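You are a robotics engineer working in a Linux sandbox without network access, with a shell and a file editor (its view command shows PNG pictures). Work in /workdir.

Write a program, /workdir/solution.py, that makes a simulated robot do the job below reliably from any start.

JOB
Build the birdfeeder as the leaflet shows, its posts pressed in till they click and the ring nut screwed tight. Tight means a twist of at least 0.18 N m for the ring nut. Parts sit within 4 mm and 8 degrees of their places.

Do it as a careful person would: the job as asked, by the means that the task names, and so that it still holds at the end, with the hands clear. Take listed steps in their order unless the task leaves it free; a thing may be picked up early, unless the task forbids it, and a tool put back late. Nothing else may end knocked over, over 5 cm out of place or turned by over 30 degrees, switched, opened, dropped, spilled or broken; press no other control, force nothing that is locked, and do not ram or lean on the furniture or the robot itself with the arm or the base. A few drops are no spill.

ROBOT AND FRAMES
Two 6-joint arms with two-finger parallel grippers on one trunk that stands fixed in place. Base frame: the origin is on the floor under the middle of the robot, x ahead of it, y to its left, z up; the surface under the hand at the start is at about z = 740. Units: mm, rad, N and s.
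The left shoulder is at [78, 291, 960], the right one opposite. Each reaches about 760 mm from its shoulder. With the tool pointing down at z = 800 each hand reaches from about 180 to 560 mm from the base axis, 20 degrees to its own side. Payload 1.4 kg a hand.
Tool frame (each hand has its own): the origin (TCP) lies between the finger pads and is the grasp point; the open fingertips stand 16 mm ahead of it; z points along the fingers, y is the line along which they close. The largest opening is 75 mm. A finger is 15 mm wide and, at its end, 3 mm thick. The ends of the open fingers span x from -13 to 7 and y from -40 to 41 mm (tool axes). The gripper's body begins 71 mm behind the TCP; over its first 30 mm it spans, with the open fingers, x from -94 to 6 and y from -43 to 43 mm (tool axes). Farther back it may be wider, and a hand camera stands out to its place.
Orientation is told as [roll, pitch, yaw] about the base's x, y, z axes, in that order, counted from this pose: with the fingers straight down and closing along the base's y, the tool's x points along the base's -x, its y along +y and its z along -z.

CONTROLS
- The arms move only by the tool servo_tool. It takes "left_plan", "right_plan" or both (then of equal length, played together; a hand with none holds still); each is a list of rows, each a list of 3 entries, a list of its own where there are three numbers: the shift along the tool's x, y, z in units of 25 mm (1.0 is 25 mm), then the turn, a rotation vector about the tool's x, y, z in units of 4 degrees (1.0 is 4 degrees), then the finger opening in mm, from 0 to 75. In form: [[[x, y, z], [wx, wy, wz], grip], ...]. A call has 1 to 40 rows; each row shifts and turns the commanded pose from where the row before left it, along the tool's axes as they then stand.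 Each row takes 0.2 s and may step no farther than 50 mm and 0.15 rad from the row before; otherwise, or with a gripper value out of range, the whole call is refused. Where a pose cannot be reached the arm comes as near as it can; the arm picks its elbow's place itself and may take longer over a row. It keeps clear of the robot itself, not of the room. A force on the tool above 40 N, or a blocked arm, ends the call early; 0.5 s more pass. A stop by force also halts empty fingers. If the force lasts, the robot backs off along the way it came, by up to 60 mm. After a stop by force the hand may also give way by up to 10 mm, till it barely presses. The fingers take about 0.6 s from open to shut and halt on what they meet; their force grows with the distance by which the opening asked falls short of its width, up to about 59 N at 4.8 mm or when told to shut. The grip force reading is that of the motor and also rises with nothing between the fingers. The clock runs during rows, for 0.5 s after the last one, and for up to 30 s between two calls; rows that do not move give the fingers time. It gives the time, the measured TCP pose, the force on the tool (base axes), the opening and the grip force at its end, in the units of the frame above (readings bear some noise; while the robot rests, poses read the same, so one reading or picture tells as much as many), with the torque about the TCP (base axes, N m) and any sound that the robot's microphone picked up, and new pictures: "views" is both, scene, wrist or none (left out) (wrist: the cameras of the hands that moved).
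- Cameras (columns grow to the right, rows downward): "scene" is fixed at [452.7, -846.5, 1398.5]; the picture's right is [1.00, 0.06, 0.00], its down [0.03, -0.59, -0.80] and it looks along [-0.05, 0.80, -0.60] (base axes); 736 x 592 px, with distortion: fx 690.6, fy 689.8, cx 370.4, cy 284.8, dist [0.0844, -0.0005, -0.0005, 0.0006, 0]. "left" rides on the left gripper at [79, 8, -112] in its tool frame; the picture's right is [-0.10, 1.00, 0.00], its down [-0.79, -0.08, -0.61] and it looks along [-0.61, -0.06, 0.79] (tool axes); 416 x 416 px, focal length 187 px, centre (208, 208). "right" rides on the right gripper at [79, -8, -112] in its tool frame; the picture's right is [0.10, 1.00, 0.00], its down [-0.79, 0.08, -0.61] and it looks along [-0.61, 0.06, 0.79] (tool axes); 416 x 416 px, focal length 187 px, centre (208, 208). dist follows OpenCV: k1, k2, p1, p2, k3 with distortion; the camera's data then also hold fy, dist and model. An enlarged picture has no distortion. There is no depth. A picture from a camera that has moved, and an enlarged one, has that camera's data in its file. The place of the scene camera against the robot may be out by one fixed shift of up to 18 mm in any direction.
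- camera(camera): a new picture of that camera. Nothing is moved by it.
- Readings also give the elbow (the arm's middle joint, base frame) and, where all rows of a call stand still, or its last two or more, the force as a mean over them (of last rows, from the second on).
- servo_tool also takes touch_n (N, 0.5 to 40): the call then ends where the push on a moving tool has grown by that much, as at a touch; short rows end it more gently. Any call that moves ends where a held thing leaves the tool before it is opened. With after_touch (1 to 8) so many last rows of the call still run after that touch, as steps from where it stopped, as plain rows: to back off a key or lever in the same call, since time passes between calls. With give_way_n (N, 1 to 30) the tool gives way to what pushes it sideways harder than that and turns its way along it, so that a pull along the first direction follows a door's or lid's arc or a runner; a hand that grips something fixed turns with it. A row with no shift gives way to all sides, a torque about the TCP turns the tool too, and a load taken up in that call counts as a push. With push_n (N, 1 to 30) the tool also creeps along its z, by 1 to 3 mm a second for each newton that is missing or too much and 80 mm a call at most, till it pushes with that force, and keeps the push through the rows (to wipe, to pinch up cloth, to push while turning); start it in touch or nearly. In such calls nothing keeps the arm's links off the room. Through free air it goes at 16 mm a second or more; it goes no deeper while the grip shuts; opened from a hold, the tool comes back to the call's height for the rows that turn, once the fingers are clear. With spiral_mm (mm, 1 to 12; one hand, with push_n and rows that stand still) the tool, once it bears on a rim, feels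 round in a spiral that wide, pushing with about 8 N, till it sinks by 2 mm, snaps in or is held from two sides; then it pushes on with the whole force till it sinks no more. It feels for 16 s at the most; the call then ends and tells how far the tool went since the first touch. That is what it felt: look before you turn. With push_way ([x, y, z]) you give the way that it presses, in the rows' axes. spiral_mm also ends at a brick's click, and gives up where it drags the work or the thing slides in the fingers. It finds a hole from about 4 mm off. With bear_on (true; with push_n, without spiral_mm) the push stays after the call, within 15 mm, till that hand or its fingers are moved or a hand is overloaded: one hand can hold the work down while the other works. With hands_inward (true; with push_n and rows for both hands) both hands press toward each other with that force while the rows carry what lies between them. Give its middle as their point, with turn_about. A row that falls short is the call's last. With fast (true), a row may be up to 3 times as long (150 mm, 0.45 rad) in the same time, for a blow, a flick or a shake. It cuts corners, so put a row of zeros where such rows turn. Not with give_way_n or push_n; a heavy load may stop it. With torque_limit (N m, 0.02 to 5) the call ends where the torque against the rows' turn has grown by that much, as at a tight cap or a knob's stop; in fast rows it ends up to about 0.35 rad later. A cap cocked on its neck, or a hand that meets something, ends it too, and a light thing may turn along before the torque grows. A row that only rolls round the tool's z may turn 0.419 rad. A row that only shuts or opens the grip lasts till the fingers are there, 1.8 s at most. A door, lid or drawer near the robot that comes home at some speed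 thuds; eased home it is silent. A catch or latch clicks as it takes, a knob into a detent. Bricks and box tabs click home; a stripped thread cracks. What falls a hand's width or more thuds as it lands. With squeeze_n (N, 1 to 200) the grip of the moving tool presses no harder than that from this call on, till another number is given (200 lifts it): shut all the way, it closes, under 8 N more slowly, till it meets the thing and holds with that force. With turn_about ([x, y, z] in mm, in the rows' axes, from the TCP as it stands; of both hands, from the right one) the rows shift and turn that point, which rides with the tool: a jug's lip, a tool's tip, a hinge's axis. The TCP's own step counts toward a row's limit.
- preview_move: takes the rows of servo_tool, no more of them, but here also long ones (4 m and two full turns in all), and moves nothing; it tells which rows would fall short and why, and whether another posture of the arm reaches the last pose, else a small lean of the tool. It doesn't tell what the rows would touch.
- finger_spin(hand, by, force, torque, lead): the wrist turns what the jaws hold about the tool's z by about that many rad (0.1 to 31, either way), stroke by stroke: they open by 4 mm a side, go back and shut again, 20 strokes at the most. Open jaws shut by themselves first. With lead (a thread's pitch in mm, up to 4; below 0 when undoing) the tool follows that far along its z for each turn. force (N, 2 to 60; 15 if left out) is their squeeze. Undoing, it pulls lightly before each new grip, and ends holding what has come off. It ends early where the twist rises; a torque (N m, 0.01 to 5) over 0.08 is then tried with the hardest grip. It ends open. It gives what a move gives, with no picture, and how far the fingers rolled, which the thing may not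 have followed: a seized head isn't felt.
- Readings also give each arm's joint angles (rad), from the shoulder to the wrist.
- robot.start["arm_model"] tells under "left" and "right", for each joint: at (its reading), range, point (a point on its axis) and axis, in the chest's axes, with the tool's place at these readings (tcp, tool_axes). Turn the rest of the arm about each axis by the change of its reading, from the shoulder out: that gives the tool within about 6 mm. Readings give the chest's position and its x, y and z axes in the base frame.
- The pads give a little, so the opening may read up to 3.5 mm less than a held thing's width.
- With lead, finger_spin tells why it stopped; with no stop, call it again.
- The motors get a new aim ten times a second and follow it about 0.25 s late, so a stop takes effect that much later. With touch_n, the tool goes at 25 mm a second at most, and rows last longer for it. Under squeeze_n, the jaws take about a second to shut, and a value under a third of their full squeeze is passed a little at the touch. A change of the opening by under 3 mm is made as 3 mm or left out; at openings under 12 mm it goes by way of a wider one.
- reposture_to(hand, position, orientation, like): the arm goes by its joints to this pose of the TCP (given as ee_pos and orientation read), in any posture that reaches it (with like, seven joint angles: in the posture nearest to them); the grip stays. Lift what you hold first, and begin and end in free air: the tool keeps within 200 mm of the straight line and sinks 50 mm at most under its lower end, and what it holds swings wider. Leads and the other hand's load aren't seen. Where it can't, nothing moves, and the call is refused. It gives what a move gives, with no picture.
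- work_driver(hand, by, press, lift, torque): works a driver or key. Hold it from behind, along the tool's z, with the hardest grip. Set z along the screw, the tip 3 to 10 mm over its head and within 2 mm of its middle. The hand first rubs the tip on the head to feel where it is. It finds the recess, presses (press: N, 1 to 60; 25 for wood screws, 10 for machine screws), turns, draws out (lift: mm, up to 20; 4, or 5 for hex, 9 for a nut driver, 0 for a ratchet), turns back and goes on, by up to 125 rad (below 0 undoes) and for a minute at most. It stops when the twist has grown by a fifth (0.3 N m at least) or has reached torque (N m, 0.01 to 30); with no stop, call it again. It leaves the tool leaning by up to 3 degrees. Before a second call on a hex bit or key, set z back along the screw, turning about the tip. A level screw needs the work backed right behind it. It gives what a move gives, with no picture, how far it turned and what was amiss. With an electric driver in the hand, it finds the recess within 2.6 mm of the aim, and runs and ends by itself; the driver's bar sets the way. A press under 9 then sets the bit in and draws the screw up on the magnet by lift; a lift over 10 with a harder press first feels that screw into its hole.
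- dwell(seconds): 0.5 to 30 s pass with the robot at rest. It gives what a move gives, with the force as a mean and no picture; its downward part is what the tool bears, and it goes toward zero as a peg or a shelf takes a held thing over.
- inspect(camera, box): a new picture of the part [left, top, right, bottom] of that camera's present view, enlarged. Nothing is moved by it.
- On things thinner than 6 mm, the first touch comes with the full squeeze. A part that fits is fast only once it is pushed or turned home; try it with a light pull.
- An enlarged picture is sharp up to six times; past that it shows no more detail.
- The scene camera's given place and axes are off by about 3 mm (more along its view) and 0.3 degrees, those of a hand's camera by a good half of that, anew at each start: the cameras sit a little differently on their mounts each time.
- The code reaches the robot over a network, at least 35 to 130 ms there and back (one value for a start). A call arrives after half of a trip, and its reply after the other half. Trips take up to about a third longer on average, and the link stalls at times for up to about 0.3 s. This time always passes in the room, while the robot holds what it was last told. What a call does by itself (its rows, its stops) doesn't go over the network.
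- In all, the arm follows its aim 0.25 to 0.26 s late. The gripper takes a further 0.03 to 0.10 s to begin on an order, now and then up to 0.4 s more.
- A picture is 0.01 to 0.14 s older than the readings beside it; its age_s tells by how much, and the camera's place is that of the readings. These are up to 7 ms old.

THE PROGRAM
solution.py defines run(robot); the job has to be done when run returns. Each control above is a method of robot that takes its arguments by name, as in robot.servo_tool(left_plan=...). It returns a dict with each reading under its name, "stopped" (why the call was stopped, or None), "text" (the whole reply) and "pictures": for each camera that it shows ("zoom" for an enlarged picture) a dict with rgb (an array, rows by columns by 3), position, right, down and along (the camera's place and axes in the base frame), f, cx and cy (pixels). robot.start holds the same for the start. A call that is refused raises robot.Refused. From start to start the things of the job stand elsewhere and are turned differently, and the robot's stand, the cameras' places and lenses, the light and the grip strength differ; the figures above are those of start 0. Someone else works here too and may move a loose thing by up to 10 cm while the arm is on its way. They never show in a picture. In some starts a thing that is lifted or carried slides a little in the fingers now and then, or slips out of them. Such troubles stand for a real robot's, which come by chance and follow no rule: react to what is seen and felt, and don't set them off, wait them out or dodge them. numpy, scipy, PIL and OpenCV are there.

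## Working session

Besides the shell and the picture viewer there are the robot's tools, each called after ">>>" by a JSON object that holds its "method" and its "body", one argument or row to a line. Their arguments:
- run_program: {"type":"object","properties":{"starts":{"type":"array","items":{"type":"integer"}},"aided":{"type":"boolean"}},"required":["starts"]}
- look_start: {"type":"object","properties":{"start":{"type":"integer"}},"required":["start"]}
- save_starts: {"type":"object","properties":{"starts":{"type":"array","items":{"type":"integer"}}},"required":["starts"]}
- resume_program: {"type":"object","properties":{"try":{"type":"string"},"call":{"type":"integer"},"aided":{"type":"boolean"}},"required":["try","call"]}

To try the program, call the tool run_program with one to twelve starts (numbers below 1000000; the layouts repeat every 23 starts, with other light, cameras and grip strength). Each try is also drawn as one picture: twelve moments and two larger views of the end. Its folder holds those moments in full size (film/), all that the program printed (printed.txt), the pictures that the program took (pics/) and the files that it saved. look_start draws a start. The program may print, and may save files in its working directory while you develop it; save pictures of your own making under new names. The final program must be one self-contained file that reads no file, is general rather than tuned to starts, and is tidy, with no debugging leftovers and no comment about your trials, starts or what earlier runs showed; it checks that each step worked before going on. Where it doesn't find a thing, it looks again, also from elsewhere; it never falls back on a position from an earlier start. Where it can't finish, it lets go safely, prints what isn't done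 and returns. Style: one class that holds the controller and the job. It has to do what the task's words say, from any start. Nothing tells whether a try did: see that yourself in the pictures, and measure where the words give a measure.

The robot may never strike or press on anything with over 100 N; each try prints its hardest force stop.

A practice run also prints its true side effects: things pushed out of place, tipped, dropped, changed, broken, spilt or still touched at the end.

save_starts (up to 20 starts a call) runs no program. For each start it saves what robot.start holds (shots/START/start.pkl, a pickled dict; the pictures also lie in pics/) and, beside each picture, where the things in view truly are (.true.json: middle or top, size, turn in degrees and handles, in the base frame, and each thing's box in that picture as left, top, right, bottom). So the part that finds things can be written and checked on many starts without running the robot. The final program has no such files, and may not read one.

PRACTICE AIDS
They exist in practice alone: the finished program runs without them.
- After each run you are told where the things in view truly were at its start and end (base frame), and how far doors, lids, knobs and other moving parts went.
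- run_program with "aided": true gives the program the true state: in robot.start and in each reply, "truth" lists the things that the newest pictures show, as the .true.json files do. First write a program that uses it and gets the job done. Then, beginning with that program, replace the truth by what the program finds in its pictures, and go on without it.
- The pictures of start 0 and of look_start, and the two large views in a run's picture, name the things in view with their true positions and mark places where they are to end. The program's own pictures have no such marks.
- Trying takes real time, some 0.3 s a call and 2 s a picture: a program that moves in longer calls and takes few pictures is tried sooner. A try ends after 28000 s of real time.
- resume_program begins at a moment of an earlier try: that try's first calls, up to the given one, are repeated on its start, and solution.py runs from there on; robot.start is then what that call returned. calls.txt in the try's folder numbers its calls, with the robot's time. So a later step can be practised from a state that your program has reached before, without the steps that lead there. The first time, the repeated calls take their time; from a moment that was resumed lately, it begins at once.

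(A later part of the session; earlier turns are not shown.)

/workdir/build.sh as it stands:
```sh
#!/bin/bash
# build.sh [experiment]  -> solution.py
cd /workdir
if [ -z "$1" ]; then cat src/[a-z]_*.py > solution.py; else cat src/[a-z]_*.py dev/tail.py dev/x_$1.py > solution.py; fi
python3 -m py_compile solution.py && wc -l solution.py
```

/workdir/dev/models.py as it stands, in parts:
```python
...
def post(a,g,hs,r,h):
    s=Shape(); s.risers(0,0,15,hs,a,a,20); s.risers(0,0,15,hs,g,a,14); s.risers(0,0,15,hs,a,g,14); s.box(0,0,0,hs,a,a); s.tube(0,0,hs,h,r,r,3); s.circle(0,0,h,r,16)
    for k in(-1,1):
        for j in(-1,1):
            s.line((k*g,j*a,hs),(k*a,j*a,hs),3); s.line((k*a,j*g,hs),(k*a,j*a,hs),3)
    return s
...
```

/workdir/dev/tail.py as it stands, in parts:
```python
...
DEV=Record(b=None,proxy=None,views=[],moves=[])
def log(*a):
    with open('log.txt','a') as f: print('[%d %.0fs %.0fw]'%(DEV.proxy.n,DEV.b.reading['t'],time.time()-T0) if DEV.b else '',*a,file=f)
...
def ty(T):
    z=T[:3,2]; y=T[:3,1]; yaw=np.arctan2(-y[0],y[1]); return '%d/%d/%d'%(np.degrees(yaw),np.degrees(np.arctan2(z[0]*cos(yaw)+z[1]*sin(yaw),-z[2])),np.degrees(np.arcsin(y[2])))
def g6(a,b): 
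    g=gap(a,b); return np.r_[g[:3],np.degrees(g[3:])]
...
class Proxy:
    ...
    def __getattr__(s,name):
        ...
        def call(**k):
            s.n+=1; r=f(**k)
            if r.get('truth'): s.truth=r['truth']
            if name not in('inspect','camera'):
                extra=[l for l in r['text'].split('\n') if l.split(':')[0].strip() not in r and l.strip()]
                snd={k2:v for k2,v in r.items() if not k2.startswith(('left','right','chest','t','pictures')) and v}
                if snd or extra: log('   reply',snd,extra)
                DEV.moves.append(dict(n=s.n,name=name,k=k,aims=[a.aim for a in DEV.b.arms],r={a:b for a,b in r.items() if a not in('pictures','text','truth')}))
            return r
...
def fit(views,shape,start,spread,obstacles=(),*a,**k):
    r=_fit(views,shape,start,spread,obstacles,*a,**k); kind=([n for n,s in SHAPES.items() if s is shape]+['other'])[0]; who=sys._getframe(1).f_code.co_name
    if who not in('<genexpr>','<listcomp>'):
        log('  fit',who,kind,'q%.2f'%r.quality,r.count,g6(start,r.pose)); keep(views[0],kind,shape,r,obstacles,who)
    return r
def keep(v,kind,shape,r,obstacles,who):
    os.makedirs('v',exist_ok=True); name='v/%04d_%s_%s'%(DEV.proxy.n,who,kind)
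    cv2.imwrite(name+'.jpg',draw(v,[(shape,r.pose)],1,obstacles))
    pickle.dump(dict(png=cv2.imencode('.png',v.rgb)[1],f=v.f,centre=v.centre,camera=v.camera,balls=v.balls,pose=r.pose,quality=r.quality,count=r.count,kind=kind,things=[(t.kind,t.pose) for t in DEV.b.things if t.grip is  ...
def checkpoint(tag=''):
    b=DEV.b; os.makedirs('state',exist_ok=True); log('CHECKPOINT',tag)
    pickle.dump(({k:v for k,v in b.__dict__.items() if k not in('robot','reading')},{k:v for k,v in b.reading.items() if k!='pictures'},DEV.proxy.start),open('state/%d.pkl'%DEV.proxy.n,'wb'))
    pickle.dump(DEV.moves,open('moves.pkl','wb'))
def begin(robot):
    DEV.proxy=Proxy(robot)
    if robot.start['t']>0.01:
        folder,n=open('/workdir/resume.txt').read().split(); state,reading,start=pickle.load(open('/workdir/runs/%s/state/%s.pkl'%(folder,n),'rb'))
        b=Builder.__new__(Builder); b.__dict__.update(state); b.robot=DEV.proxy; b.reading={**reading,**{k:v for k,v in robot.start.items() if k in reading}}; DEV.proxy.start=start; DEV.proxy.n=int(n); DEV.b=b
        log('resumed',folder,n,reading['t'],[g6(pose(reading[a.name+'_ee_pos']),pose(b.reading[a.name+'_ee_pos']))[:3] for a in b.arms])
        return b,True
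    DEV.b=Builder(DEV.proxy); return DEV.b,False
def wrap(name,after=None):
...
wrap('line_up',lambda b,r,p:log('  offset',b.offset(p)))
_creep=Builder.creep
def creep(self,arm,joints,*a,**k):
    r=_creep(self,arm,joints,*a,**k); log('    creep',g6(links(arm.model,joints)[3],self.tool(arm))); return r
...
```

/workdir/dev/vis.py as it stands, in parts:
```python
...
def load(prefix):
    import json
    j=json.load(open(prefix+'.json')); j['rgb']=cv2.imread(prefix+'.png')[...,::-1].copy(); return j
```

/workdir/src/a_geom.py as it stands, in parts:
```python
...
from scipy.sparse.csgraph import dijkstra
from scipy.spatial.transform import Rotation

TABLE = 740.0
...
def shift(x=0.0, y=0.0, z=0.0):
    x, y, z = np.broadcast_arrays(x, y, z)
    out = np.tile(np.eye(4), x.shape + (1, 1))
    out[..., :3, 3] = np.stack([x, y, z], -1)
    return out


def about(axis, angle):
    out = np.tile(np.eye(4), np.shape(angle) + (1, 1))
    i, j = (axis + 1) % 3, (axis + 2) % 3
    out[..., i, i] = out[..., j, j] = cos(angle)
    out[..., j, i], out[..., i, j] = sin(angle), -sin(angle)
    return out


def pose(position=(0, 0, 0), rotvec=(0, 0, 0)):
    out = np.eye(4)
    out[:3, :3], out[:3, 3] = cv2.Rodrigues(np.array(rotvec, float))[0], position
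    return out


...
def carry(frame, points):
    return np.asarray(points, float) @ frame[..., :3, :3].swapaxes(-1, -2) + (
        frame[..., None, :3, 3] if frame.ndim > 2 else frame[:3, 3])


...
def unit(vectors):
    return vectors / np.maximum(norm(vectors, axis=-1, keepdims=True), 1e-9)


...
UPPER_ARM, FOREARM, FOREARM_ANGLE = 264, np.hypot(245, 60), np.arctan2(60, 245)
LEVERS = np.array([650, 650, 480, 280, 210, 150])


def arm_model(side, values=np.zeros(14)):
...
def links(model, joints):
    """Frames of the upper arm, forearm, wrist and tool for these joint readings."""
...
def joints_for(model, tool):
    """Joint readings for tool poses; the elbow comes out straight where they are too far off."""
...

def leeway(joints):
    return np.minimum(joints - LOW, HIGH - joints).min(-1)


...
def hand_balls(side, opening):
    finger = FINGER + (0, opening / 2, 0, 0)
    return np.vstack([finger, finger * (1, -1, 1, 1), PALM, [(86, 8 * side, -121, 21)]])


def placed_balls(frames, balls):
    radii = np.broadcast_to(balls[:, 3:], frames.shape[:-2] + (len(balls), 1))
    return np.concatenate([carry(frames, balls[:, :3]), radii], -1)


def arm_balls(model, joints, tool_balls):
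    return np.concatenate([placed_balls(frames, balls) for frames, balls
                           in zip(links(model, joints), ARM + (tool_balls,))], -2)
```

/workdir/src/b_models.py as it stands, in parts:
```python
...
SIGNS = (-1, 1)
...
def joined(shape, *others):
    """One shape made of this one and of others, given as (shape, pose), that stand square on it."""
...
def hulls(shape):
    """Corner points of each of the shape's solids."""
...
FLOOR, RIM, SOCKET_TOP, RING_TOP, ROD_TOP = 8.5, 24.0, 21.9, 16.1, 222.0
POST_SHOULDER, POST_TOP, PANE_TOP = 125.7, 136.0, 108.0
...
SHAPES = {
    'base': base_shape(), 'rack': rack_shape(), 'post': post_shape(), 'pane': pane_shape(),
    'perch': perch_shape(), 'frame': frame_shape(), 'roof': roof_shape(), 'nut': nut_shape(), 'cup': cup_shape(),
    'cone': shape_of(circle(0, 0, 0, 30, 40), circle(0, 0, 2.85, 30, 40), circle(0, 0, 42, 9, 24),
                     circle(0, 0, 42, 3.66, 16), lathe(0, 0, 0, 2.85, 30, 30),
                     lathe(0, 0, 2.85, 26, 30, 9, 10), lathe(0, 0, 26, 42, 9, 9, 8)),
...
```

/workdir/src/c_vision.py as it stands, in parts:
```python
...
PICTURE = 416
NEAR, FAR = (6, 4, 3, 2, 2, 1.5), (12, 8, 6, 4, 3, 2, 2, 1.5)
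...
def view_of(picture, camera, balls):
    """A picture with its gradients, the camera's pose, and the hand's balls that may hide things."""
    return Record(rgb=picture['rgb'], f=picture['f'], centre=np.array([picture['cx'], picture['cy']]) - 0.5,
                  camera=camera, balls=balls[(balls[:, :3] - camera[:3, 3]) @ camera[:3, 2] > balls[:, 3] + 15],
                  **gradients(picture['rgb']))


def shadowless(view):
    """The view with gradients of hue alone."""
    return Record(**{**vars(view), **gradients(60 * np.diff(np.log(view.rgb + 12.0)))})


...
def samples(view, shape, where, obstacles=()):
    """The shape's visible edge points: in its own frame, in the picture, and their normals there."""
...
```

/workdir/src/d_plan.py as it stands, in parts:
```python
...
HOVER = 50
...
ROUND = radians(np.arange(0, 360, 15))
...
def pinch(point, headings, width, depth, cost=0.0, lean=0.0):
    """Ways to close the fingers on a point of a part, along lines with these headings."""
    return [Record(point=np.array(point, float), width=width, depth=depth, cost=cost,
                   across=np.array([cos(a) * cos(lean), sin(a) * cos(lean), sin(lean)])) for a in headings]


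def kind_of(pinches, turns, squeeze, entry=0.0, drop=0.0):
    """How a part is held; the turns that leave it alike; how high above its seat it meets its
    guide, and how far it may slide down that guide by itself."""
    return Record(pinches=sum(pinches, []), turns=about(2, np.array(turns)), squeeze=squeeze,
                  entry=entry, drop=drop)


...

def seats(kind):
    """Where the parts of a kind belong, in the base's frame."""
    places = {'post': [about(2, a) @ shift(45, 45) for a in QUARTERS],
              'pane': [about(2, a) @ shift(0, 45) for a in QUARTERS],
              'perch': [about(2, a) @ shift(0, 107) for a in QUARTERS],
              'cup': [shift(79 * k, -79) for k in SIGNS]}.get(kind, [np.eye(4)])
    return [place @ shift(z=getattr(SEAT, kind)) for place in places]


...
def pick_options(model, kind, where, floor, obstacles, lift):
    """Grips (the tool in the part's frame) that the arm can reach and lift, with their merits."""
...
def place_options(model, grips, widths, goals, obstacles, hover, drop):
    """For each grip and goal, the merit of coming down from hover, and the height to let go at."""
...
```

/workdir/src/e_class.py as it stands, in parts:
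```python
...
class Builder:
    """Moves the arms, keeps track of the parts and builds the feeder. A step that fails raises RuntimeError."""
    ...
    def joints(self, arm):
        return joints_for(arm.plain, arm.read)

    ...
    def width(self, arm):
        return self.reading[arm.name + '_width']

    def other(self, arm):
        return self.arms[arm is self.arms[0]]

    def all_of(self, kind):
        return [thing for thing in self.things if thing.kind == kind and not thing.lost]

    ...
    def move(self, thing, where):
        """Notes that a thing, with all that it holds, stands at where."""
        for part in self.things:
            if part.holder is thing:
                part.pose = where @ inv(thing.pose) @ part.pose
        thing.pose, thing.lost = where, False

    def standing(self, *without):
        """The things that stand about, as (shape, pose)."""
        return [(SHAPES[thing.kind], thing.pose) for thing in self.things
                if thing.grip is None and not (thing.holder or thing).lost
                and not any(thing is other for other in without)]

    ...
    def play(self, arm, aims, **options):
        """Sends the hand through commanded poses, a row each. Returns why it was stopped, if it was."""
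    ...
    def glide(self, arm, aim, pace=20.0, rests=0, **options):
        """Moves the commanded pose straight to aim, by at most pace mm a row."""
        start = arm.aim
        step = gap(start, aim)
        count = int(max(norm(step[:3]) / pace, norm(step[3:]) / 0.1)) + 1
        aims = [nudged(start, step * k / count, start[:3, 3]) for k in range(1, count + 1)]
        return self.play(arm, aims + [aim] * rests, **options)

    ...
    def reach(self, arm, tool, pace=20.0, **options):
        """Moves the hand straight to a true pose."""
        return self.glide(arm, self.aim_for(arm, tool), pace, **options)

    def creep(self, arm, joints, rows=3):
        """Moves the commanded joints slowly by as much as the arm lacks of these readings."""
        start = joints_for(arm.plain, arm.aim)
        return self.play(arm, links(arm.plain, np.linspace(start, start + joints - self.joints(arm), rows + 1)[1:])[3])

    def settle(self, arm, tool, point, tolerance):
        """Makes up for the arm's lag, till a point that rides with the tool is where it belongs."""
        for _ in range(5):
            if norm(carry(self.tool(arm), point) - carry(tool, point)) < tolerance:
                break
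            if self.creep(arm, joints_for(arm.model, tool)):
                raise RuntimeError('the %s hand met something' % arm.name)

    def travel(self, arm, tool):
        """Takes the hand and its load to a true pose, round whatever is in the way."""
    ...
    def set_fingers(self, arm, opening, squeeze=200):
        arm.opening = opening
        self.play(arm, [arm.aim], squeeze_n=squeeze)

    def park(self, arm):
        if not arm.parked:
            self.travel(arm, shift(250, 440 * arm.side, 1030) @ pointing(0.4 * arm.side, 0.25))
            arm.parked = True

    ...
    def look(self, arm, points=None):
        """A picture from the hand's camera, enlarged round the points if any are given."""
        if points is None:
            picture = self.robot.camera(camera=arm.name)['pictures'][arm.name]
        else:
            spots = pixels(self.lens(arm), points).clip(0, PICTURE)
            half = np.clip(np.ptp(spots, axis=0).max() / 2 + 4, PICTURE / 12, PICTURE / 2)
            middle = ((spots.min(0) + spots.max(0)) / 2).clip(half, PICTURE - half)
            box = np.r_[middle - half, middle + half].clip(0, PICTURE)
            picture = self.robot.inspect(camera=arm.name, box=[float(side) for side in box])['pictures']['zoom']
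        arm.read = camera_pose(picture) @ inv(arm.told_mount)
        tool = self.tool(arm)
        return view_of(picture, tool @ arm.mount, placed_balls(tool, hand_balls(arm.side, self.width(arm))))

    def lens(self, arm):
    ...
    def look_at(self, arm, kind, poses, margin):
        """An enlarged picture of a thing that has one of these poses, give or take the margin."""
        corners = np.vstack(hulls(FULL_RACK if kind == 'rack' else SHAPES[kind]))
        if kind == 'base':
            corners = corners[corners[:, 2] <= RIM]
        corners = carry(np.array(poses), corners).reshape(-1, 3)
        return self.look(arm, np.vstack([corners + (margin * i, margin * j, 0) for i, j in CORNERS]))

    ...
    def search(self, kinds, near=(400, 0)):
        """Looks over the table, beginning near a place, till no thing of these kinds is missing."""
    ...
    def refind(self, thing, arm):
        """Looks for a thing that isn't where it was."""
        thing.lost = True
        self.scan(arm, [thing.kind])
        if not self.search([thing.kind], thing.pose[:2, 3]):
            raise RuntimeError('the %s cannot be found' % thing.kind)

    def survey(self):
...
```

```bash
cd /workdir; python3 - <<'EOF'
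s=open('src/a_geom.py').read()
s=s.replace("LEVERS = np.array([650, 650, 480, 280, 210, 150])\n","LEVERS = np.array([650, 650, 480, 280, 210, 150])\nSOFTNESS = np.array([3.5, 2.7, 2.7, 50, 45, 45]) * 1e-6\n")
s=s.replace('''def leeway(joints):''','''def winding(model, joints, point, force):
    """How far past these readings the soft joints must be aimed to exert the force at a point."""
    local = carry(inv(links(model, joints)[3]), [point])
    levers = (carry(links(model, joints + 1e-4 * np.eye(6))[3], local)[:, 0] - point) / 1e-4
    return SOFTNESS * (levers @ force)


def leeway(joints):''')
open('src/a_geom.py','w').write(s)

s=open('src/d_plan.py').read()
a=s.index('def kind_of'); b=s.index('def seats')
s=s[:a]+'''def kind_of(pinches, turns, mouth, clear=0.0, drop=0.0):
    """How a part is held, and the turns that leave it alike. Heights above its seat: where it meets
    its guide, where it is clear of the feeder, and from where it may slide home by itself."""
    return Record(pinches=sum(pinches, []), turns=about(2, np.array(turns)), mouth=mouth,
                  clear=max(clear, mouth), drop=drop)


QUARTERS, HALVES, ACROSS = ROUND[::6], ROUND[::12], ROUND[6::12]
SEAT = Record(cone=FLOOR, post=FLOOR, pane=FLOOR + 15, cup=FLOOR, perch=FLOOR, frame=FLOOR + POST_SHOULDER,
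              roof=FLOOR + POST_SHOULDER + 9, washer=FLOOR + POST_SHOULDER + 75,
              nut=FLOOR + POST_SHOULDER + 80)
KINDS = {
    'cone': kind_of([pinch((0, 0, 34.5), ROUND, 18, 7)], ROUND, ROD_TOP - SEAT.cone, drop=130),
    'post': kind_of([pinch((0, 0, 112), QUARTERS, 18, 13), pinch((0, 0, 131.3), ROUND, 10, 4.6, 3)],
                    QUARTERS, SOCKET_TOP - SEAT.post),
    'pane': kind_of([pinch((x, 0, 96), ACROSS, 3, 12, abs(x) / 20) for x in (-28, -14, 0, 14, 28)], HALVES,
                    FLOOR + POST_SHOULDER - SEAT.pane, FLOOR + POST_TOP - SEAT.pane, 50),
    'cup': kind_of([pinch((18.6 * cos(a), 18.6 * sin(a), 20.5), [a + turn], 2, 5, 0, lean) for a in ROUND
                    for turn, lean in ((0, -0.124), (pi, 0.124))], ROUND, RING_TOP - SEAT.cup),
    'perch': kind_of([pinch((x, 0, 37), ACROSS, 12, 8, abs(x) / 20) for x in (-40, -20, 0, 20, 40)],
                     HALVES, RIM - SEAT.perch),
    'frame': kind_of([pinch((44.5 * cos(a) - x * sin(a), 44.5 * sin(a) + x * cos(a), 6), HALVES + a, 29, 5,
                            abs(x) / 10) for a in QUARTERS for x in (-14, 0, 14)],
                     QUARTERS, POST_TOP - POST_SHOULDER, ROD_TOP - SEAT.frame),
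    'roof': kind_of([pinch((0, 0, 56.5), ROUND, 29, 9)], QUARTERS, ROD_TOP - SEAT.roof - 3),
    'washer': kind_of([pinch((0, 0, 2.5), ROUND, 26, 2.5)], ROUND, ROD_TOP - SEAT.washer),
}


'''+s[b:]
open('src/d_plan.py','w').write(s)

s=open('src/e_class.py').read()
s=s.replace('''        tool = self.tool(arm)
        return view_of(picture, tool @ arm.mount, placed_balls(tool, hand_balls(arm.side, self.width(arm))))
''','''        return view_of(picture, self.tool(arm) @ arm.mount, np.vstack([
            placed_balls(self.tool(arm), hand_balls(arm.side, self.width(arm))), self.balls(self.other(arm))]))
''')
s=s.replace('''    def other(self, arm):''','''    def balls(self, arm):
        return arm_balls(arm.model, self.joints(arm), hand_balls(arm.side, self.width(arm)))

    def other(self, arm):''')
s=s.replace('''    def creep(self, arm, joints, rows=3):
        """Moves the commanded joints slowly by as much as the arm lacks of these readings."""
        start = joints_for(arm.plain, arm.aim)
        return self.play(arm, links(arm.plain, np.linspace(start, start + joints - self.joints(arm), rows + 1)[1:])[3])
''','''    def creep(self, arm, step, rows=3):
        """Moves the commanded joints slowly by a step."""
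        start = joints_for(arm.plain, arm.aim)
        return self.play(arm, links(arm.plain, np.linspace(start, start + step, rows + 1)[1:])[3])

    def lack(self, arm, tool):
        return joints_for(arm.model, tool) - self.joints(arm)
''')
s=s.replace("if self.creep(arm, joints_for(arm.model, tool)):","if self.creep(arm, self.lack(arm, tool)):")
open('src/e_class.py','w').write(s)
EOF
cat > src/f_job.py <<'EOF'

    # ------------------------------------------------------------ measuring parts

    def measure(self, arm, thing):
        """Finds anew, from close by, where a standing thing is. Returns whether it is still about there."""
        view = self.look_at(arm, thing.kind, [thing.pose], 10)
        tilt = 10 if thing.kind == 'nut' else 2
        found = fit([shadowless(view) if thing.kind == 'nut' else view], SHAPES[thing.kind], thing.pose,
                    (8, 8, 3, tilt, tilt, 6), self.standing(thing), 10 * view.f / norm(
                        view.camera[:3, 3] - thing.pose[:3, 3]), reaches=FAR)
        if found.quality > 0.55 and found.count > 25:
            self.move(thing, found.pose)
        return found.quality > 0.55 and found.count > 25

    def fit_feeder(self, view, spread, anchor, slide):
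        """Fits the base, with the posts that are fast in it, to a view; slide is how many mm to search."""
        base = self.base
        posts = [post for post in self.all_of('post') if post.holder is base]
        shape = joined(SHAPES['base'], *((SHAPES['post'], inv(base.pose) @ post.pose) for post in posts))
        loads = [(SHAPES[arm.load.kind], self.load_pose(arm)) for arm in self.arms if arm.load]
        return fit([view], shape, base.pose, spread, self.standing(base, *posts) + loads,
                   slide * view.f / norm(view.camera[:3, 3] - carry(base.pose, anchor)), anchor, FAR)

    def measure_base(self, arm):
        """Finds the base anew, as this arm sees it."""
        for _ in range(2):
            found = self.fit_feeder(self.look_at(arm, 'base', [self.base.pose], 10), (8, 8, 4, 1, 1, 3),
                                    np.array([0, 0, RIM]), 10)
            if found.quality > 0.6 and found.count > 60:
                return self.move(self.base, found.pose)
        raise RuntimeError('the base was not where it had been')

    def load_pose(self, arm):
        return self.tool(arm) @ inv(arm.load.grip)

    def measure_load(self, plan):
        """Finds how the load stands to its place, from both hands' cameras. Returns whether it could."""
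        arm, thing, shape = plan.arm, plan.thing, SHAPES[plan.thing.kind]
        mouth = carry(plan.place, (0, 0, shape.low[2] + KINDS[thing.kind].mouth))
        points = np.vstack([carry(self.load_pose(arm), np.vstack(hulls(shape))), carry(self.base.pose, mouth)])
        points = np.vstack([points + 12 * np.array(corner) for corner in product(SIGNS, repeat=3)])
        own, side = self.look(arm, points), self.look(self.other(arm), points)
        found = self.fit_feeder(own, (2, 2, 1.5, 0.15, 0.15, 0.5), mouth, 4)
        if found.quality > 0.5:
            self.move(self.base, found.pose)
        side.camera = self.base.pose @ plan.eye
        found = self.fit_feeder(side, (2, 2, 1.5, 0.15, 0.15, 0.5), mouth, 4)
        if found.quality > 0.5:
            plan.eye = inv(found.pose) @ side.camera
        side.camera = self.base.pose @ plan.eye
        back = inv(self.tool(arm))
        for view in (own, side):
            view.camera, view.balls = back @ view.camera, placed_balls(back, view.balls)
        found = fit([own, side], shape, inv(thing.grip), (2.5, 1.5, 2.5, 1.5, 4, 1.5),
                    [(other, back @ where) for other, where in self.standing()], 10, thing.grip[:3, 3], FAR)
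        if found.quality > 0.5 and found.count > 30:
            thing.grip = inv(found.pose)
        return found.quality > 0.5 and found.count > 30

    def watch(self, plan):
        """Brings the other hand to where its camera sees the load meet its guide from the side."""
        arm, eye, kind = plan.arm, self.other(plan.arm), KINDS[plan.thing.kind]
        shape, where = SHAPES[plan.thing.kind], self.base.pose @ shift(z=kind.mouth + 5) @ plan.place
        tools = np.array([self.goal(plan, height) for height in (kind.mouth + 5, plan.release, kind.clear + 25)])
        balls = arm_balls(arm.model, joints_for(arm.model, tools), hand_balls(arm.side, plan.width))
        own = unit(where[:3, 3] - (tools[0] @ arm.mount)[:3, 3])
        gazes = self.gazes(eye, where[:3, 3], (260, 310, 370), range(10, 80, 12))
        values, lens = [], self.lens(eye)
        for tool in gazes:
            mine = arm_balls(eye.model, joints_for(eye.model, tool), hand_balls(eye.side, 75))
            others = np.vstack([*balls, self.balls(arm)])
            room = (cdist(mine[:, :3], others[:, :3]) - mine[:, 3:] - others[:, 3]).min()
            view = Record(**{**vars(lens), 'camera': tool @ eye.mount}, balls=balls[0], rgb=np.zeros((PICTURE, PICTURE)))
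            ray = where[:3, 3] - view.camera[:3, 3]
            seen = len(samples(view, shape, where, self.standing())[0])
            values.append((room > 45) * seen * norm(np.cross(unit(ray), own)) * np.hypot(*unit(ray)[:2]) ** 0.5
                          * (unit(ray)[2] < -0.3) / norm(ray) ** 0.5)
        if not np.any(values):
            raise RuntimeError('the %s cannot be watched' % plan.thing.kind)
        self.travel(eye, gazes[np.argmax(values)])
        self.measure_base(eye)
        plan.eye = inv(self.base.pose) @ self.lens(eye).camera

    # ------------------------------------------------------------ taking and placing

    def plan(self, things, places):
        """The best way to take one of the things and put it in one of the places on the base."""
        best = Record(value=-np.inf)
        for thing, arm in product(things, self.arms):
            kind = KINDS[thing.kind]
            obstacles = self.obstacles(None, thing)
            grips, widths, taking = pick_options(arm.model, thing.kind, thing.pose, TABLE, obstacles, HOVER)
            if not len(grips):
                continue
            goals = (np.array(places)[:, None] @ kind.turns).reshape(-1, 4, 4)
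            placing, release = place_options(arm.model, grips, widths, self.base.pose @ goals, obstacles,
                                             kind.clear + 20, kind.drop)
            value = taking[:, None] + placing
            i, j = np.unravel_index(value.argmax(), value.shape)
            if value[i, j] > best.value:
                best = Record(value=value[i, j], thing=thing, arm=arm, grip=grips[i], width=widths[i],
                              place=goals[j], release=release[i, j])
        if best.value == -np.inf:
            raise RuntimeError('no hand can bring the %s to its place' % things[0].kind)
        return best

    def take(self, plan):
        arm, thing = plan.arm, plan.thing
        self.park(self.other(arm))
        arm.opening = min(plan.width + 12, 75)
        self.travel(arm, shift(z=HOVER) @ thing.pose @ plan.grip)
        if not self.measure(arm, thing):
            self.refind(thing.holder or thing, arm)
            raise RuntimeError('the %s was not where it had been' % thing.kind)
        tool = thing.pose @ plan.grip
        self.reach(arm, shift(z=25) @ tool)
        self.reach(arm, shift(z=5) @ tool, 8)
        self.settle(arm, tool, np.zeros(3), 1.0)
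        self.set_fingers(arm, 0)
        self.play(arm, [arm.aim] * 2)
        held = self.tool(arm)
        grip = inv(thing.pose) @ held
        thing.grip = plan.grip @ shift(*(inv(plan.grip) @ grip)[:3, 3] * (1, 0, 1))
        arm.load, thing.holder = thing, None
        self.glide(arm, shift(z=18) @ arm.aim, 6)
        self.reach(arm, shift(z=HOVER) @ held)
        if not plan.width - 4.5 < self.width(arm) < plan.width + 2:
            raise RuntimeError('the %s was not gripped well' % thing.kind)

    def goal(self, plan, height):
        """The tool's pose with the load so high above its place."""
        return self.base.pose @ shift(z=height) @ plan.place @ plan.thing.grip

    def offset(self, plan):
        """Where the load's foot is, from its place, in the base's axes."""
        return (inv(self.base.pose) @ self.load_pose(plan.arm) - plan.place)[:3, 3]

    def line_up(self, plan):
        arm, kind = plan.arm, KINDS[plan.thing.kind]
        self.watch(plan)
        self.travel(arm, self.goal(plan, kind.clear + 20))
        self.measure_base(arm)
        self.measure_load(plan)
        self.reach(arm, self.goal(plan, kind.mouth + 8), 8)
        if not self.measure_load(plan):
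            raise RuntimeError('the %s cannot be seen in the hand' % plan.thing.kind)

    def enter(self, plan):
        """Brings the load into the mouth of its guide."""
        arm, mouth = plan.arm, KINDS[plan.thing.kind].mouth
        for _ in range(10):
            self.settle(arm, self.goal(plan, mouth + 2.5), inv(plan.thing.grip)[:3, 3], 0.6)
            self.glide(arm, shift(z=mouth - 7 - self.offset(plan)[2]) @ arm.aim, 1.5)
            if self.offset(plan)[2] < mouth - 4:
                return
            self.reach(arm, self.goal(plan, mouth + 5), 4)
            self.measure_load(plan)
        raise RuntimeError('the %s does not go in' % plan.thing.kind)

    def lower(self, plan):
        """Slides the load down its guide, to where it is let go."""
        arm = plan.arm
        for _ in range(4):
            self.reach(arm, self.goal(plan, plan.release - 3), 6, touch_n=12)
            if self.offset(plan)[2] < plan.release + 2:
                return
        raise RuntimeError('the %s is stuck' % plan.thing.kind)

    def press(self, plan):
        """Presses the load down till it clicks, and keeps the soft wrist from swerving."""
        arm, start = plan.arm, plan.arm.aim
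        for _ in range(9):
            step = winding(arm.model, self.joints(arm), self.load_pose(arm)[:3, 3], (0, 0, -4))
            step += self.lack(arm, self.goal(plan, self.offset(plan)[2])) * (0, 0, 0, 0.7, 0.7, 0.7)
            if self.creep(arm, step) or 'click' in self.reading['text']:
                break
        clicked = 'click' in self.reading['text']
        self.glide(arm, start, 5)
        return clicked

    def let_go(self, plan):
        arm, thing = plan.arm, plan.thing
        self.set_fingers(arm, plan.width + 7)
        self.play(arm, [arm.aim] * 2)
        self.reach(arm, self.goal(plan, KINDS[thing.kind].clear + 20), 12)
        arm.load, thing.grip, thing.holder, thing.pose = None, None, self.base, self.base.pose @ plan.place
EOF
sed -i 's/^from scipy.spatial.transform import Rotation/from scipy.spatial.distance import cdist\nfrom scipy.spatial.transform import Rotation/' src/a_geom.py
python3 - <<'EOF'
s=open('/workdir/dev/tail.py').read()
a=s.index("_creep=Builder.creep")
s=s[:a]+'''
def st(b,p,tag):
    arm=p.arm
    log(tag,b.offset(p),'rot',g6(b.goal(p,0),b.tool(arm))[3:],'F',b.reading[arm.name+'_contact_force'],'lag',(arm.aim-arm.read)[:3,3],'w',b.width(arm))
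def spy(name):
    f=getattr(Builder,name)
    def g(self,arm,*a,**k):
        r=f(self,arm,*a,**k); p=getattr(self,'p',None)
        if p and p.arm is arm and arm.load is p.thing and norm(self.offset(p)[:2])<30: st(self,p,'    '+name+'<'+sys._getframe(1).f_code.co_name)
        return r
    setattr(Builder,name,g)
for name in ('creep','glide'): spy(name)
for name in ('enter','lower','press','let_go'): wrap(name,lambda b,r,p:log('  ->',r))
wrap('watch',lambda b,r,p:log('  eye',(b.base.pose@p.eye)[:3,3]-(b.base.pose@p.place)[:3,3],ty(b.tool(b.other(p.arm)))))
wrap('measure_load',lambda b,r,p:st(b,p,'  seen %s'%r))
'''
s=s.replace("keep(views[0],kind,shape,r,obstacles,who)","[keep(v,kind,shape,r,obstacles,who,i) for i,v in enumerate(views)]")
s=s.replace("def keep(v,kind,shape,r,obstacles,who):","def keep(v,kind,shape,r,obstacles,who,i=0):")
s=s.replace("name='v/%04d_%s_%s'%(DEV.proxy.n,who,kind)","name='v/%04d_%s_%s_%d'%(DEV.proxy.n,who,kind,i)\n    while os.path.exists(name+'.jpg'): name+='b'")
s=s.replace("if snd or extra: log('   reply',snd,extra)","snd={k2:v for k2,v in snd.items() if not k2.startswith('stopped in')}\n                if snd or extra: log('   reply',str(snd)[:260],extra)")
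s=s.replace("things=[(t.kind,t.pose) for t in DEV.b.things if t.grip is None])","things=[(t.kind,t.pose) for t in DEV.b.things if t.grip is None],obstacles=[([n for n,s in SHAPES.items() if s is o][0],w) for o,w in obstacles])")
open('/workdir/dev/tail.py','w').write(s)
EOF
cat > dev/x_job.py <<'EOF'
def far_first(b,kind):
    taken=[t.pose[:3,3] for t in b.all_of(kind) if t.holder is b.base]
    free=[s for s in seats(kind) if all(norm((b.base.pose@s)[:2,3]-t[:2])>10 for t in taken)]
    return sorted(free,key=lambda s:-(b.base.pose@s)[0,3])
def run(robot):
    b,resumed=begin(robot)
    try:
        if not resumed: b.survey(); checkpoint('survey')
        for kind in KINDS_TO_DO:
            while far_first(b,kind):
                p=b.p=b.plan([t for t in b.all_of(kind) if t.holder is not b.base],far_first(b,kind)[:1])
                b.take(p); b.line_up(p); checkpoint('lined '+kind); b.enter(p); b.lower(p)
                if kind=='post': b.press(p)
                b.let_go(p); b.look_at(b.other(p.arm),kind,[p.thing.pose],15); checkpoint('placed '+kind)
    except Exception: log(traceback.format_exc()); print('EXC'); checkpoint('exc')
EOF
cp dev/x_job.py /tmp/x; (echo "KINDS_TO_DO=['cone','post']"; cat /tmp/x) > dev/x_job.py; ./build.sh job
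```

```text
1544 solution.py
```

>>> {"method": "run_program", "body": {
  "starts": [0,1,2]
}}

```text
start 0: the program ran to its end; ended at 257 s after 159 calls; force stops 0; side effects: birds post is still touched; picture: runs/019_start0/film.png
truly, at the start (base frame, mm): birdfeeder base middle [435.0, 100.0, 851.0], turned -90.0 degrees; seed cone middle [310.0, 356.0, 761.0], turned 91.0 degrees; amber pane middle [468.0, -137.0, 798.0], turned -91.0 degrees; bird perch middle [251.0, -178.0, 761.0], turned -146.0 degrees; amber pane middle [467.0, -261.0, 798.0], turned -91.0 degrees; bird perch middle [589.0, 35.0, 761.0], turned -104.0 degrees; amber pane middle [416.0, -137.0, 798.0], turned -91.0 degrees; bird perch middle [252.0, 0.0, 761.0], turned -43.0 degrees; amber pane middle [415.0, -261.0, 798.0], turned -91.0 degrees; bird perch middle [654.0, -365.0, 761.0], turned -112.0 degrees; jelly cup middle [609.0, 178.0, 753.0], turned 144.0 degrees; jelly cup middle [259.0, 202.0, 753.0], turned -123.0 degrees; top frame middle [291.0, 491.0, 746.0], turned -169.0 degrees; birdfeeder roof middle [606.0, 424.0, 773.0], turned -77.0 degrees; roof washer middle [252.0, 98.0, 742.0], turned 177.0 degrees; corner post middle [526.0, -95.0, 812.0], turned -91.0 degrees
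truly, at the end (base frame, mm): birdfeeder base middle [436.0, 101.0, 851.0], turned -90.0 degrees; seed cone middle [437.0, 101.0, 769.0], turned 179.0 degrees; amber pane middle [468.0, -137.0, 798.0], turned -91.0 degrees; bird perch middle [251.0, -178.0, 761.0], turned -146.0 degrees; amber pane middle [467.0, -261.0, 798.0], turned -91.0 degrees; bird perch middle [589.0, 35.0, 761.0], turned -104.0 degrees; amber pane middle [416.0, -137.0, 798.0], turned -91.0 degrees; bird perch middle [252.0, 0.0, 761.0], turned -43.0 degrees; amber pane middle [415.0, -261.0, 798.0], turned -91.0 degrees; bird perch middle [654.0, -365.0, 761.0], turned -112.0 degrees; jelly cup middle [609.0, 178.0, 753.0], turned 144.0 degrees; jelly cup middle [259.0, 202.0, 753.0], turned -123.0 degrees; top frame middle [291.0, 491.0, 746.0], turned -169.0 degrees; birdfeeder roof middle [606.0, 424.0, 773.0], turned -77.0 degrees; roof washer middle [252.0, 98.0, 742.0], turned 177.0 degrees; corner post middle [525.0, -94.0, 858.0], turned -92.0 degrees
EXC

start 1: the program ran to its end; ended at 246 s after 152 calls; force stops 0; side effects: none; picture: runs/019_start1/film.png
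truly, at the start (base frame, mm): birdfeeder base middle [513.0, 71.0, 851.0], turned -102.0 degrees; seed cone middle [531.0, 294.0, 761.0], turned -78.0 degrees; amber pane middle [523.0, -183.0, 798.0], turned -90.0 degrees; bird perch middle [415.0, -94.0, 761.0], turned -174.0 degrees; amber pane middle [523.0, -307.0, 798.0], turned -90.0 degrees; bird perch middle [513.0, -497.0, 761.0], turned 49.0 degrees; amber pane middle [471.0, -183.0, 798.0], turned -90.0 degrees; bird perch middle [651.0, -195.0, 761.0], turned 116.0 degrees; amber pane middle [471.0, -307.0, 798.0], turned -90.0 degrees; bird perch middle [315.0, -86.0, 761.0], turned -103.0 degrees; jelly cup middle [318.0, 60.0, 753.0], turned 82.0 degrees; jelly cup middle [390.0, 266.0, 753.0], turned 48.0 degrees; top frame middle [362.0, 489.0, 746.0], turned -22.0 degrees; birdfeeder roof middle [603.0, 452.0, 773.0], turned 88.0 degrees; roof washer middle [329.0, 297.0, 742.0], turned 50.0 degrees; corner post middle [580.0, -140.0, 812.0], turned -90.0 degrees
truly, at the end (base frame, mm): birdfeeder base middle [513.0, 71.0, 851.0], turned -102.0 degrees; seed cone middle [531.0, 294.0, 761.0], turned -78.0 degrees; amber pane middle [523.0, -183.0, 798.0], turned -90.0 degrees; bird perch middle [415.0, -94.0, 761.0], turned -174.0 degrees; amber pane middle [523.0, -307.0, 798.0], turned -90.0 degrees; bird perch middle [513.0, -497.0, 761.0], turned 49.0 degrees; amber pane middle [471.0, -183.0, 798.0], turned -90.0 degrees; bird perch middle [651.0, -195.0, 761.0], turned 116.0 degrees; amber pane middle [471.0, -307.0, 798.0], turned -90.0 degrees; bird perch middle [315.0, -86.0, 761.0], turned -103.0 degrees; jelly cup middle [318.0, 60.0, 753.0], turned 82.0 degrees; jelly cup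 middle [390.0, 266.0, 753.0], turned 48.0 degrees; top frame middle [362.0, 489.0, 746.0], turned -22.0 degrees; birdfeeder roof middle [678.0, 430.0, 773.0], turned 86.0 degrees; corner post middle [580.0, -140.0, 812.0], turned -90.0 degrees; corner post middle [580.0, -210.0, 812.0], turned -90.0 degrees
EXC

start 2: the program ran to its end; ended at 378 s after 240 calls; force stops 0; side effects: birds post is still touched; picture: runs/019_start2/film.png
truly, at the start (base frame, mm): birdfeeder base middle [464.0, 138.0, 851.0], turned 79.0 degrees; seed cone middle [528.0, 373.0, 761.0], turned -154.0 degrees; amber pane middle [473.0, -83.0, 798.0], turned -90.0 degrees; bird perch middle [262.0, -297.0, 761.0], turned 49.0 degrees; amber pane middle [473.0, -207.0, 798.0], turned -90.0 degrees; bird perch middle [665.0, -298.0, 761.0], turned 84.0 degrees; amber pane middle [421.0, -83.0, 798.0], turned -90.0 degrees; bird perch middle [261.0, -111.0, 761.0], turned -34.0 degrees; amber pane middle [421.0, -207.0, 798.0], turned -90.0 degrees; bird perch middle [268.0, 27.0, 761.0], turned 42.0 degrees; jelly cup middle [233.0, 116.0, 753.0], turned 2.0 degrees; jelly cup middle [408.0, 349.0, 753.0], turned -97.0 degrees; top frame middle [293.0, 463.0, 746.0], turned 171.0 degrees; birdfeeder roof middle [526.0, 541.0, 773.0], turned -102.0 degrees; roof washer middle [263.0, 173.0, 742.0], turned -168.0 degrees; corner post middle [530.0, -40.0, 812.0], turned -90.0 degrees
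truly, at the end (base frame, mm): birdfeeder base middle [462.0, 136.0, 851.0], turned 79.0 degrees; seed cone middle [462.0, 136.0, 769.0], turned -164.0 degrees; amber pane middle [473.0, -83.0, 798.0], turned -90.0 degrees; bird perch middle [262.0, -297.0, 761.0], turned 49.0 degrees; amber pane middle [473.0, -207.0, 798.0], turned -90.0 degrees; bird perch middle [665.0, -298.0, 761.0], turned 84.0 degrees; amber pane middle [421.0, -83.0, 798.0], turned -90.0 degrees; amber pane middle [421.0, -207.0, 798.0], turned -90.0 degrees; bird perch middle [268.0, 27.0, 761.0], turned 42.0 degrees; jelly cup middle [233.0, 116.0, 753.0], turned 2.0 degrees; jelly cup middle [408.0, 349.0, 753.0], turned -97.0 degrees; top frame middle [293.0, 463.0, 746.0], turned 171.0 degrees; birdfeeder roof middle [526.0, 541.0, 773.0], turned -102.0 degrees; roof washer middle [263.0, 173.0, 742.0], turned -168.0 degrees; corner post middle [527.0, -42.0, 863.0], turned -90.0 degrees; corner post middle [530.0, -110.0, 812.0], turned -90.0 degrees
EXC
```

```bash
cd /workdir; for s in 0 1 2; do echo == $s; grep -E 'CHECK|Error|RAISED|reply|plan |held' runs/019_start$s/log.txt | cut -c1-220; done
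```

```text
== 0
[119 184s 195w] CHECKPOINT survey
[119 184s 195w] plan  
[119 184s 196w]   plan left v4.7 [316.42 356.04] 121/-25/0 -> [0. 0.] -150/-25/0 rel 54.94117647058823 grip [-2.07  3.59 44.52]
[130 203s 212w]   held 16.6 [ 0.05 -0.   -0.44  0.   -0.   -0.  ]
[140 219s 237w] CHECKPOINT lined cone
[149 238s 256w] CHECKPOINT placed cone
[149 238s 256w] plan  
[149 238s 256w]   plan left v12.4 [523.21 -92.88] 0/55/0 -> [-45.  45.] -90/54/0 rel 0.0 grip [ -3.81   0.   113.91]
[159 257s 273w]   held 17.2 [-0.89 -0.   -1.26 -0.    0.   -0.  ]
[159 257s 273w] watch RAISED the post cannot be watched
[159 257s 273w] line_up RAISED the post cannot be watched
    raise RuntimeError('the %s cannot be watched' % plan.thing.kind)
RuntimeError: the post cannot be watched
[159 257s 273w] CHECKPOINT exc
== 1
[145 233s 235w] CHECKPOINT survey
[145 233s 235w] plan  
[145 233s 236w]   plan left v4.1 [534.37 291.73] -74/55/0 -> [0. 0.] -87/55/0 rel 82.41176470588238 grip [-1.37  5.1  42.4 ]
[152 246s 245w] CHECKPOINT exc
== 2
[203 316s 302w] CHECKPOINT survey
[203 316s 302w] plan  
[203 316s 303w]   plan left v6.1 [525.2 375.6] 105/-25/0 -> [0. 0.] 94/-25/0 rel 54.94117647058823 grip [-1.08  4.02 44.51]
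[213 332s 316w]   held 16.4 [-0.68  0.   -0.52  0.   -0.   -0.  ]
[222 342s 332w] CHECKPOINT lined cone
[230 360s 348w] CHECKPOINT placed cone
[230 360s 348w] plan  
[230 360s 349w]   plan left v12.5 [528.93 -40.33] 0/35/0 -> [ 45. -45.] -100/35/0 rel 0.0 grip [ -2.46   0.   116.12]
[240 378s 363w]   held 17.4 [-0.47  0.    0.56 -0.   -0.    0.  ]
[240 378s 363w] watch RAISED the post cannot be watched
[240 378s 363w] line_up RAISED the post cannot be watched
    raise RuntimeError('the %s cannot be watched' % plan.thing.kind)
RuntimeError: the post cannot be watched
[240 378s 363w] CHECKPOINT exc
```

```bash
cd /workdir; tail -22 runs/019_start1/log.txt | cut -c1-200; for s in 0 2; do echo == $s; sed -n '/CHECKPOINT survey/,/placed cone/p' runs/019_start$s/log.txt | cut -c1-170; done; ls runs/019_start0/v | tail -12
```

```text
  File "solution.py", line 1027, in settle
    if self.creep(arm, self.lack(arm, tool)):
       ~~~~~~~~~~^^^^^^^^^^^^^^^^^^^^^^^^^^^
  File "solution.py", line 1521, in g
    r=f(self,arm,*a,**k); p=getattr(self,'p',None)
  File "solution.py", line 1017, in creep
    return self.play(arm, links(arm.plain, np.linspace(start, start + step, rows + 1)[1:])[3])
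           ~~~~~~~~~^^^^^^^^^^^^^^^^^^^^^^^^^^^^^^^^^^^^^^^^^^^^^^^^^^^^^^^^^^^^^^^^^^^^^^^^^^
  File "solution.py", line 993, in play
    self.note(self.robot.servo_tool(**{arm.name + '_plan': rows}, **options))
              ~~~~~~~~~~~~~~~~~~~~~^^^^^^^^^^^^^^^^^^^^^^^^^^^^^^^^^^^^^^^^^
  File "solution.py", line 1453, in call
    s.n+=1; r=f(**k)
              ~^^^^^
           ~~~~~~~~~~~~^^
Refused: row 1 steps farther than a row can; nothing moved

[152 246s 245w] CHECKPOINT exc
== 0
[119 184s 195w] CHECKPOINT survey
[119 184s 195w] plan  
[119 184s 196w]   plan left v4.7 [316.42 356.04] 121/-25/0 -> [0. 0.] -150/-25/0 rel 54.94117647058823 grip [-2.07  3.59 44.52]
[119 184s 196w] take 
[122 193s 202w]   fit measure cone q0.99 77 [ 0.28  0.01  0.91 -0.32 -0.24 -0.  ]
[130 203s 212w]   held 16.6 [ 0.05 -0.   -0.44  0.   -0.   -0.  ]
[130 203s 212w] line_up 
[130 203s 212w] watch 
[132 207s 217w]   fit fit_feeder other q0.95 391 [-6.23  0.68  0.26 -0.   -0.02  1.37]
[132 207s 217w]   eye [-133.86 -323.94  332.5 ] 66/57/0
[135 217s 232w]   fit fit_feeder other q0.98 424 [ 8.74 -3.26 -0.01  0.17 -0.19 -1.25]
[135 217s 232w] measure_load 
[137 217s 233w]   fit fit_feeder other q0.99 305 [ 0.05  0.01  0.02 -0.03  0.01  0.04]
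[137 217s 233w]   fit fit_feeder other q1.00 8 [ 0.31 -0.09  0.    0.    0.    0.  ]
[137 217s 233w]   fit measure_load cone q0.98 128 [-2.4  -0.14 -0.63  0.15 -0.15  0.07]
[137 217s 233w]   seen True [ -1.    -7.95 232.87] rot [-0.62  0.56  1.42] F [-3.3, 4.3, -3.3] lag [-2.31  1.21  0.23] w 16.6
[138 219s 235w]     glide<reach [ -0.06  -1.72 220.97] rot [-0.13  0.32  0.48] F [-0.8, 0.6, 0.6] lag [ 1.48 -0.19  0.42] w 16.6
[138 219s 235w] measure_load 
[140 219s 236w]   fit fit_feeder other q0.99 290 [ 0.86  1.73 -0.15 -0.01 -0.01  0.29]
[140 219s 236w]   fit fit_feeder other q1.00 10 [ 0.08 -0.03  0.   -0.   -0.   -0.  ]
[140 219s 237w]   fit measure_load cone q0.98 126 [-0.05 -0.02  0.07  0.02  0.01  0.01]
[140 219s 237w]   seen True [  2.85  -0.77 221.45] rot [-0.22  0.34  0.16] F [-0.8, 0.6, 0.6] lag [-0.28  0.89  0.03] w 16.6
[140 219s 237w]   offset [  2.85  -0.77 221.45]
[140 219s 237w] CHECKPOINT lined cone
[140 219s 237w] enter 
[141 221s 238w]     creep<settle [ -1.07  -1.8  214.01] rot [0.2  0.22 0.01] F [0.4, -1.5, 0.7] lag [1.29 0.01 1.94] w 16.6
[142 222s 239w]     creep<settle [ -0.43   0.36 216.31] rot [ 0.02  0.03 -0.23] F [1.1, -0.8, 1.0] lag [ 0.92 -0.4   1.69] w 16.6
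[143 223s 241w]     creep<settle [  0.04   0.19 216.13] rot [-0.07 -0.03 -0.28] F [1.4, -2.2, 0.9] lag [ 0.76 -0.41  1.62] w 16.6
[144 225s 243w]     glide<enter [ -0.69  -1.23 209.05] rot [ 0.03 -0.1  -0.36] F [0.8, -1.8, 1.4] lag [ 2.26 -1.01 -0.91] w 16.6
[144 225s 243w]   -> None
[144 225s 243w] lower 
[145 232s 251w]     glide<reach [ 0.13 -1.42 52.02] rot [-0.27  0.34 -0.3 ] F [1.0, -0.2, 1.4] lag [ 1.19 -0.12 -0.03] w 16.6
[145 232s 251w]   -> None
[145 232s 251w] let_go 
[148 238s 255w]     glide<reach [ -1.22  -0.95 231.07] rot [ 0.05  0.18 -0.07] F [-0.9, 2.3, -1.3] lag [ 0.84 -1.16  2.43] w 24.6
[148 238s 255w]   -> None
[149 238s 256w] CHECKPOINT placed cone
== 2
[203 316s 302w] CHECKPOINT survey
[203 316s 302w] plan  
[203 316s 303w]   plan left v6.1 [525.2 375.6] 105/-25/0 -> [0. 0.] 94/-25/0 rel 54.94117647058823 grip [-1.08  4.02 44.51]
[203 316s 303w] take 
[206 324s 308w]   fit measure cone q0.96 76 [-0.07 -3.74 -0.26 -0.46  0.08 -0.02]
[213 332s 316w]   held 16.4 [-0.68  0.   -0.52  0.   -0.   -0.  ]
[213 332s 316w] line_up 
[213 332s 316w] watch 
[215 336s 322w]   fit fit_feeder other q0.93 163 [ 3.37  2.46 -0.08  0.06 -0.05 -0.28]
[215 336s 322w]   eye [ -99.68 -230.88  298.98] 66/57/0
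[217 340s 327w]   fit fit_feeder other q0.97 454 [-2.9  -2.55  0.89 -0.44 -0.05  0.23]
[217 340s 327w] measure_load 
[219 340s 329w]   fit fit_feeder other q0.98 262 [-0.11 -0.03 -0.05 -0.01  0.   -0.04]
[219 340s 329w]   fit fit_feeder other q0.00 0 [ 0.  0.  0. -0. -0. -0.]
[219 340s 329w]   fit measure_load cone q0.88 145 [-1.12 -0.21 -1.32 -0.12 -0.07 -0.08]
[219 340s 329w]   seen True [  1.13  -1.64 232.54] rot [0.03 1.41 0.17] F [4.5, -0.9, 0.3] lag [0.55 1.03 1.05] w 16.4
[220 342s 330w]     glide<reach [ -0.17   2.56 221.05] rot [-0.02  1.23  0.03] F [4.5, 0.3, 1.0] lag [ 1.55 -0.31  0.73] w 16.4
[220 342s 330w] measure_load 
[222 342s 332w]   fit fit_feeder other q0.99 256 [-0.21 -1.25 -0.08 -0.03  0.01 -0.1 ]
[222 342s 332w]   fit fit_feeder other q1.00 8 [ 0.29  0.08 -0.    0.    0.   -0.  ]
[222 342s 332w]   fit measure_load cone q0.73 122 [-0.01  0.1  -0.11 -0.12 -0.11 -0.06]
[222 342s 332w]   seen True [ -0.36   2.12 221.67] rot [0.12 1.35 0.1 ] F [4.5, 0.3, 1.0] lag [1.26 1.17 0.26] w 16.4
[222 342s 332w]   offset [ -0.36   2.12 221.67]
[222 342s 332w] CHECKPOINT lined cone
[222 342s 332w] enter 
[223 344s 333w]     creep<settle [  1.42  -0.2  215.61] rot [-0.04  0.4   0.12] F [4.6, 0.3, 1.1] lag [ 0.38 -0.26  0.78] w 16.4
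[224 345s 335w]     creep<settle [  0.2    0.28 216.24] rot [-0.1  -0.32  0.04] F [3.3, -0.9, 0.2] lag [ 0.87 -0.6   0.49] w 16.4
[225 348s 337w]     glide<enter [ -0.17   0.99 206.65] rot [-0.1  -0.32 -0.08] F [4.4, 0.3, -0.1] lag [ 1.67 -0.3   0.35] w 16.4
[225 348s 337w]   -> None
[225 348s 337w] lower 
[226 354s 344w]     glide<reach [-0.94  2.37 52.8 ] rot [0.09 0.37 0.  ] F [0.3, 0.7, 1.3] lag [ 2.2   0.6  -0.79] w 16.4
[226 354s 344w]   -> None
[226 354s 344w] let_go 
[229 360s 347w]     glide<reach [ -1.49   2.03 232.24] rot [0.12 0.85 0.11] F [-5.5, -0.1, -2.2] lag [1.59 1.25 1.4 ] w 24.4
[229 360s 347w]   -> None
[230 360s 348w] CHECKPOINT placed cone
0137_measure_load_cone_1.jpg
0137_measure_load_cone_1.pkl
0140_fit_feeder_other_0.jpg
0140_fit_feeder_other_0.pkl
0140_fit_feeder_other_0b.jpg
0140_fit_feeder_other_0b.pkl
0140_measure_load_cone_0.jpg
0140_measure_load_cone_0.pkl
0140_measure_load_cone_1.jpg
0140_measure_load_cone_1.pkl
0152_measure_post_0.jpg
0152_measure_post_0.pkl
```

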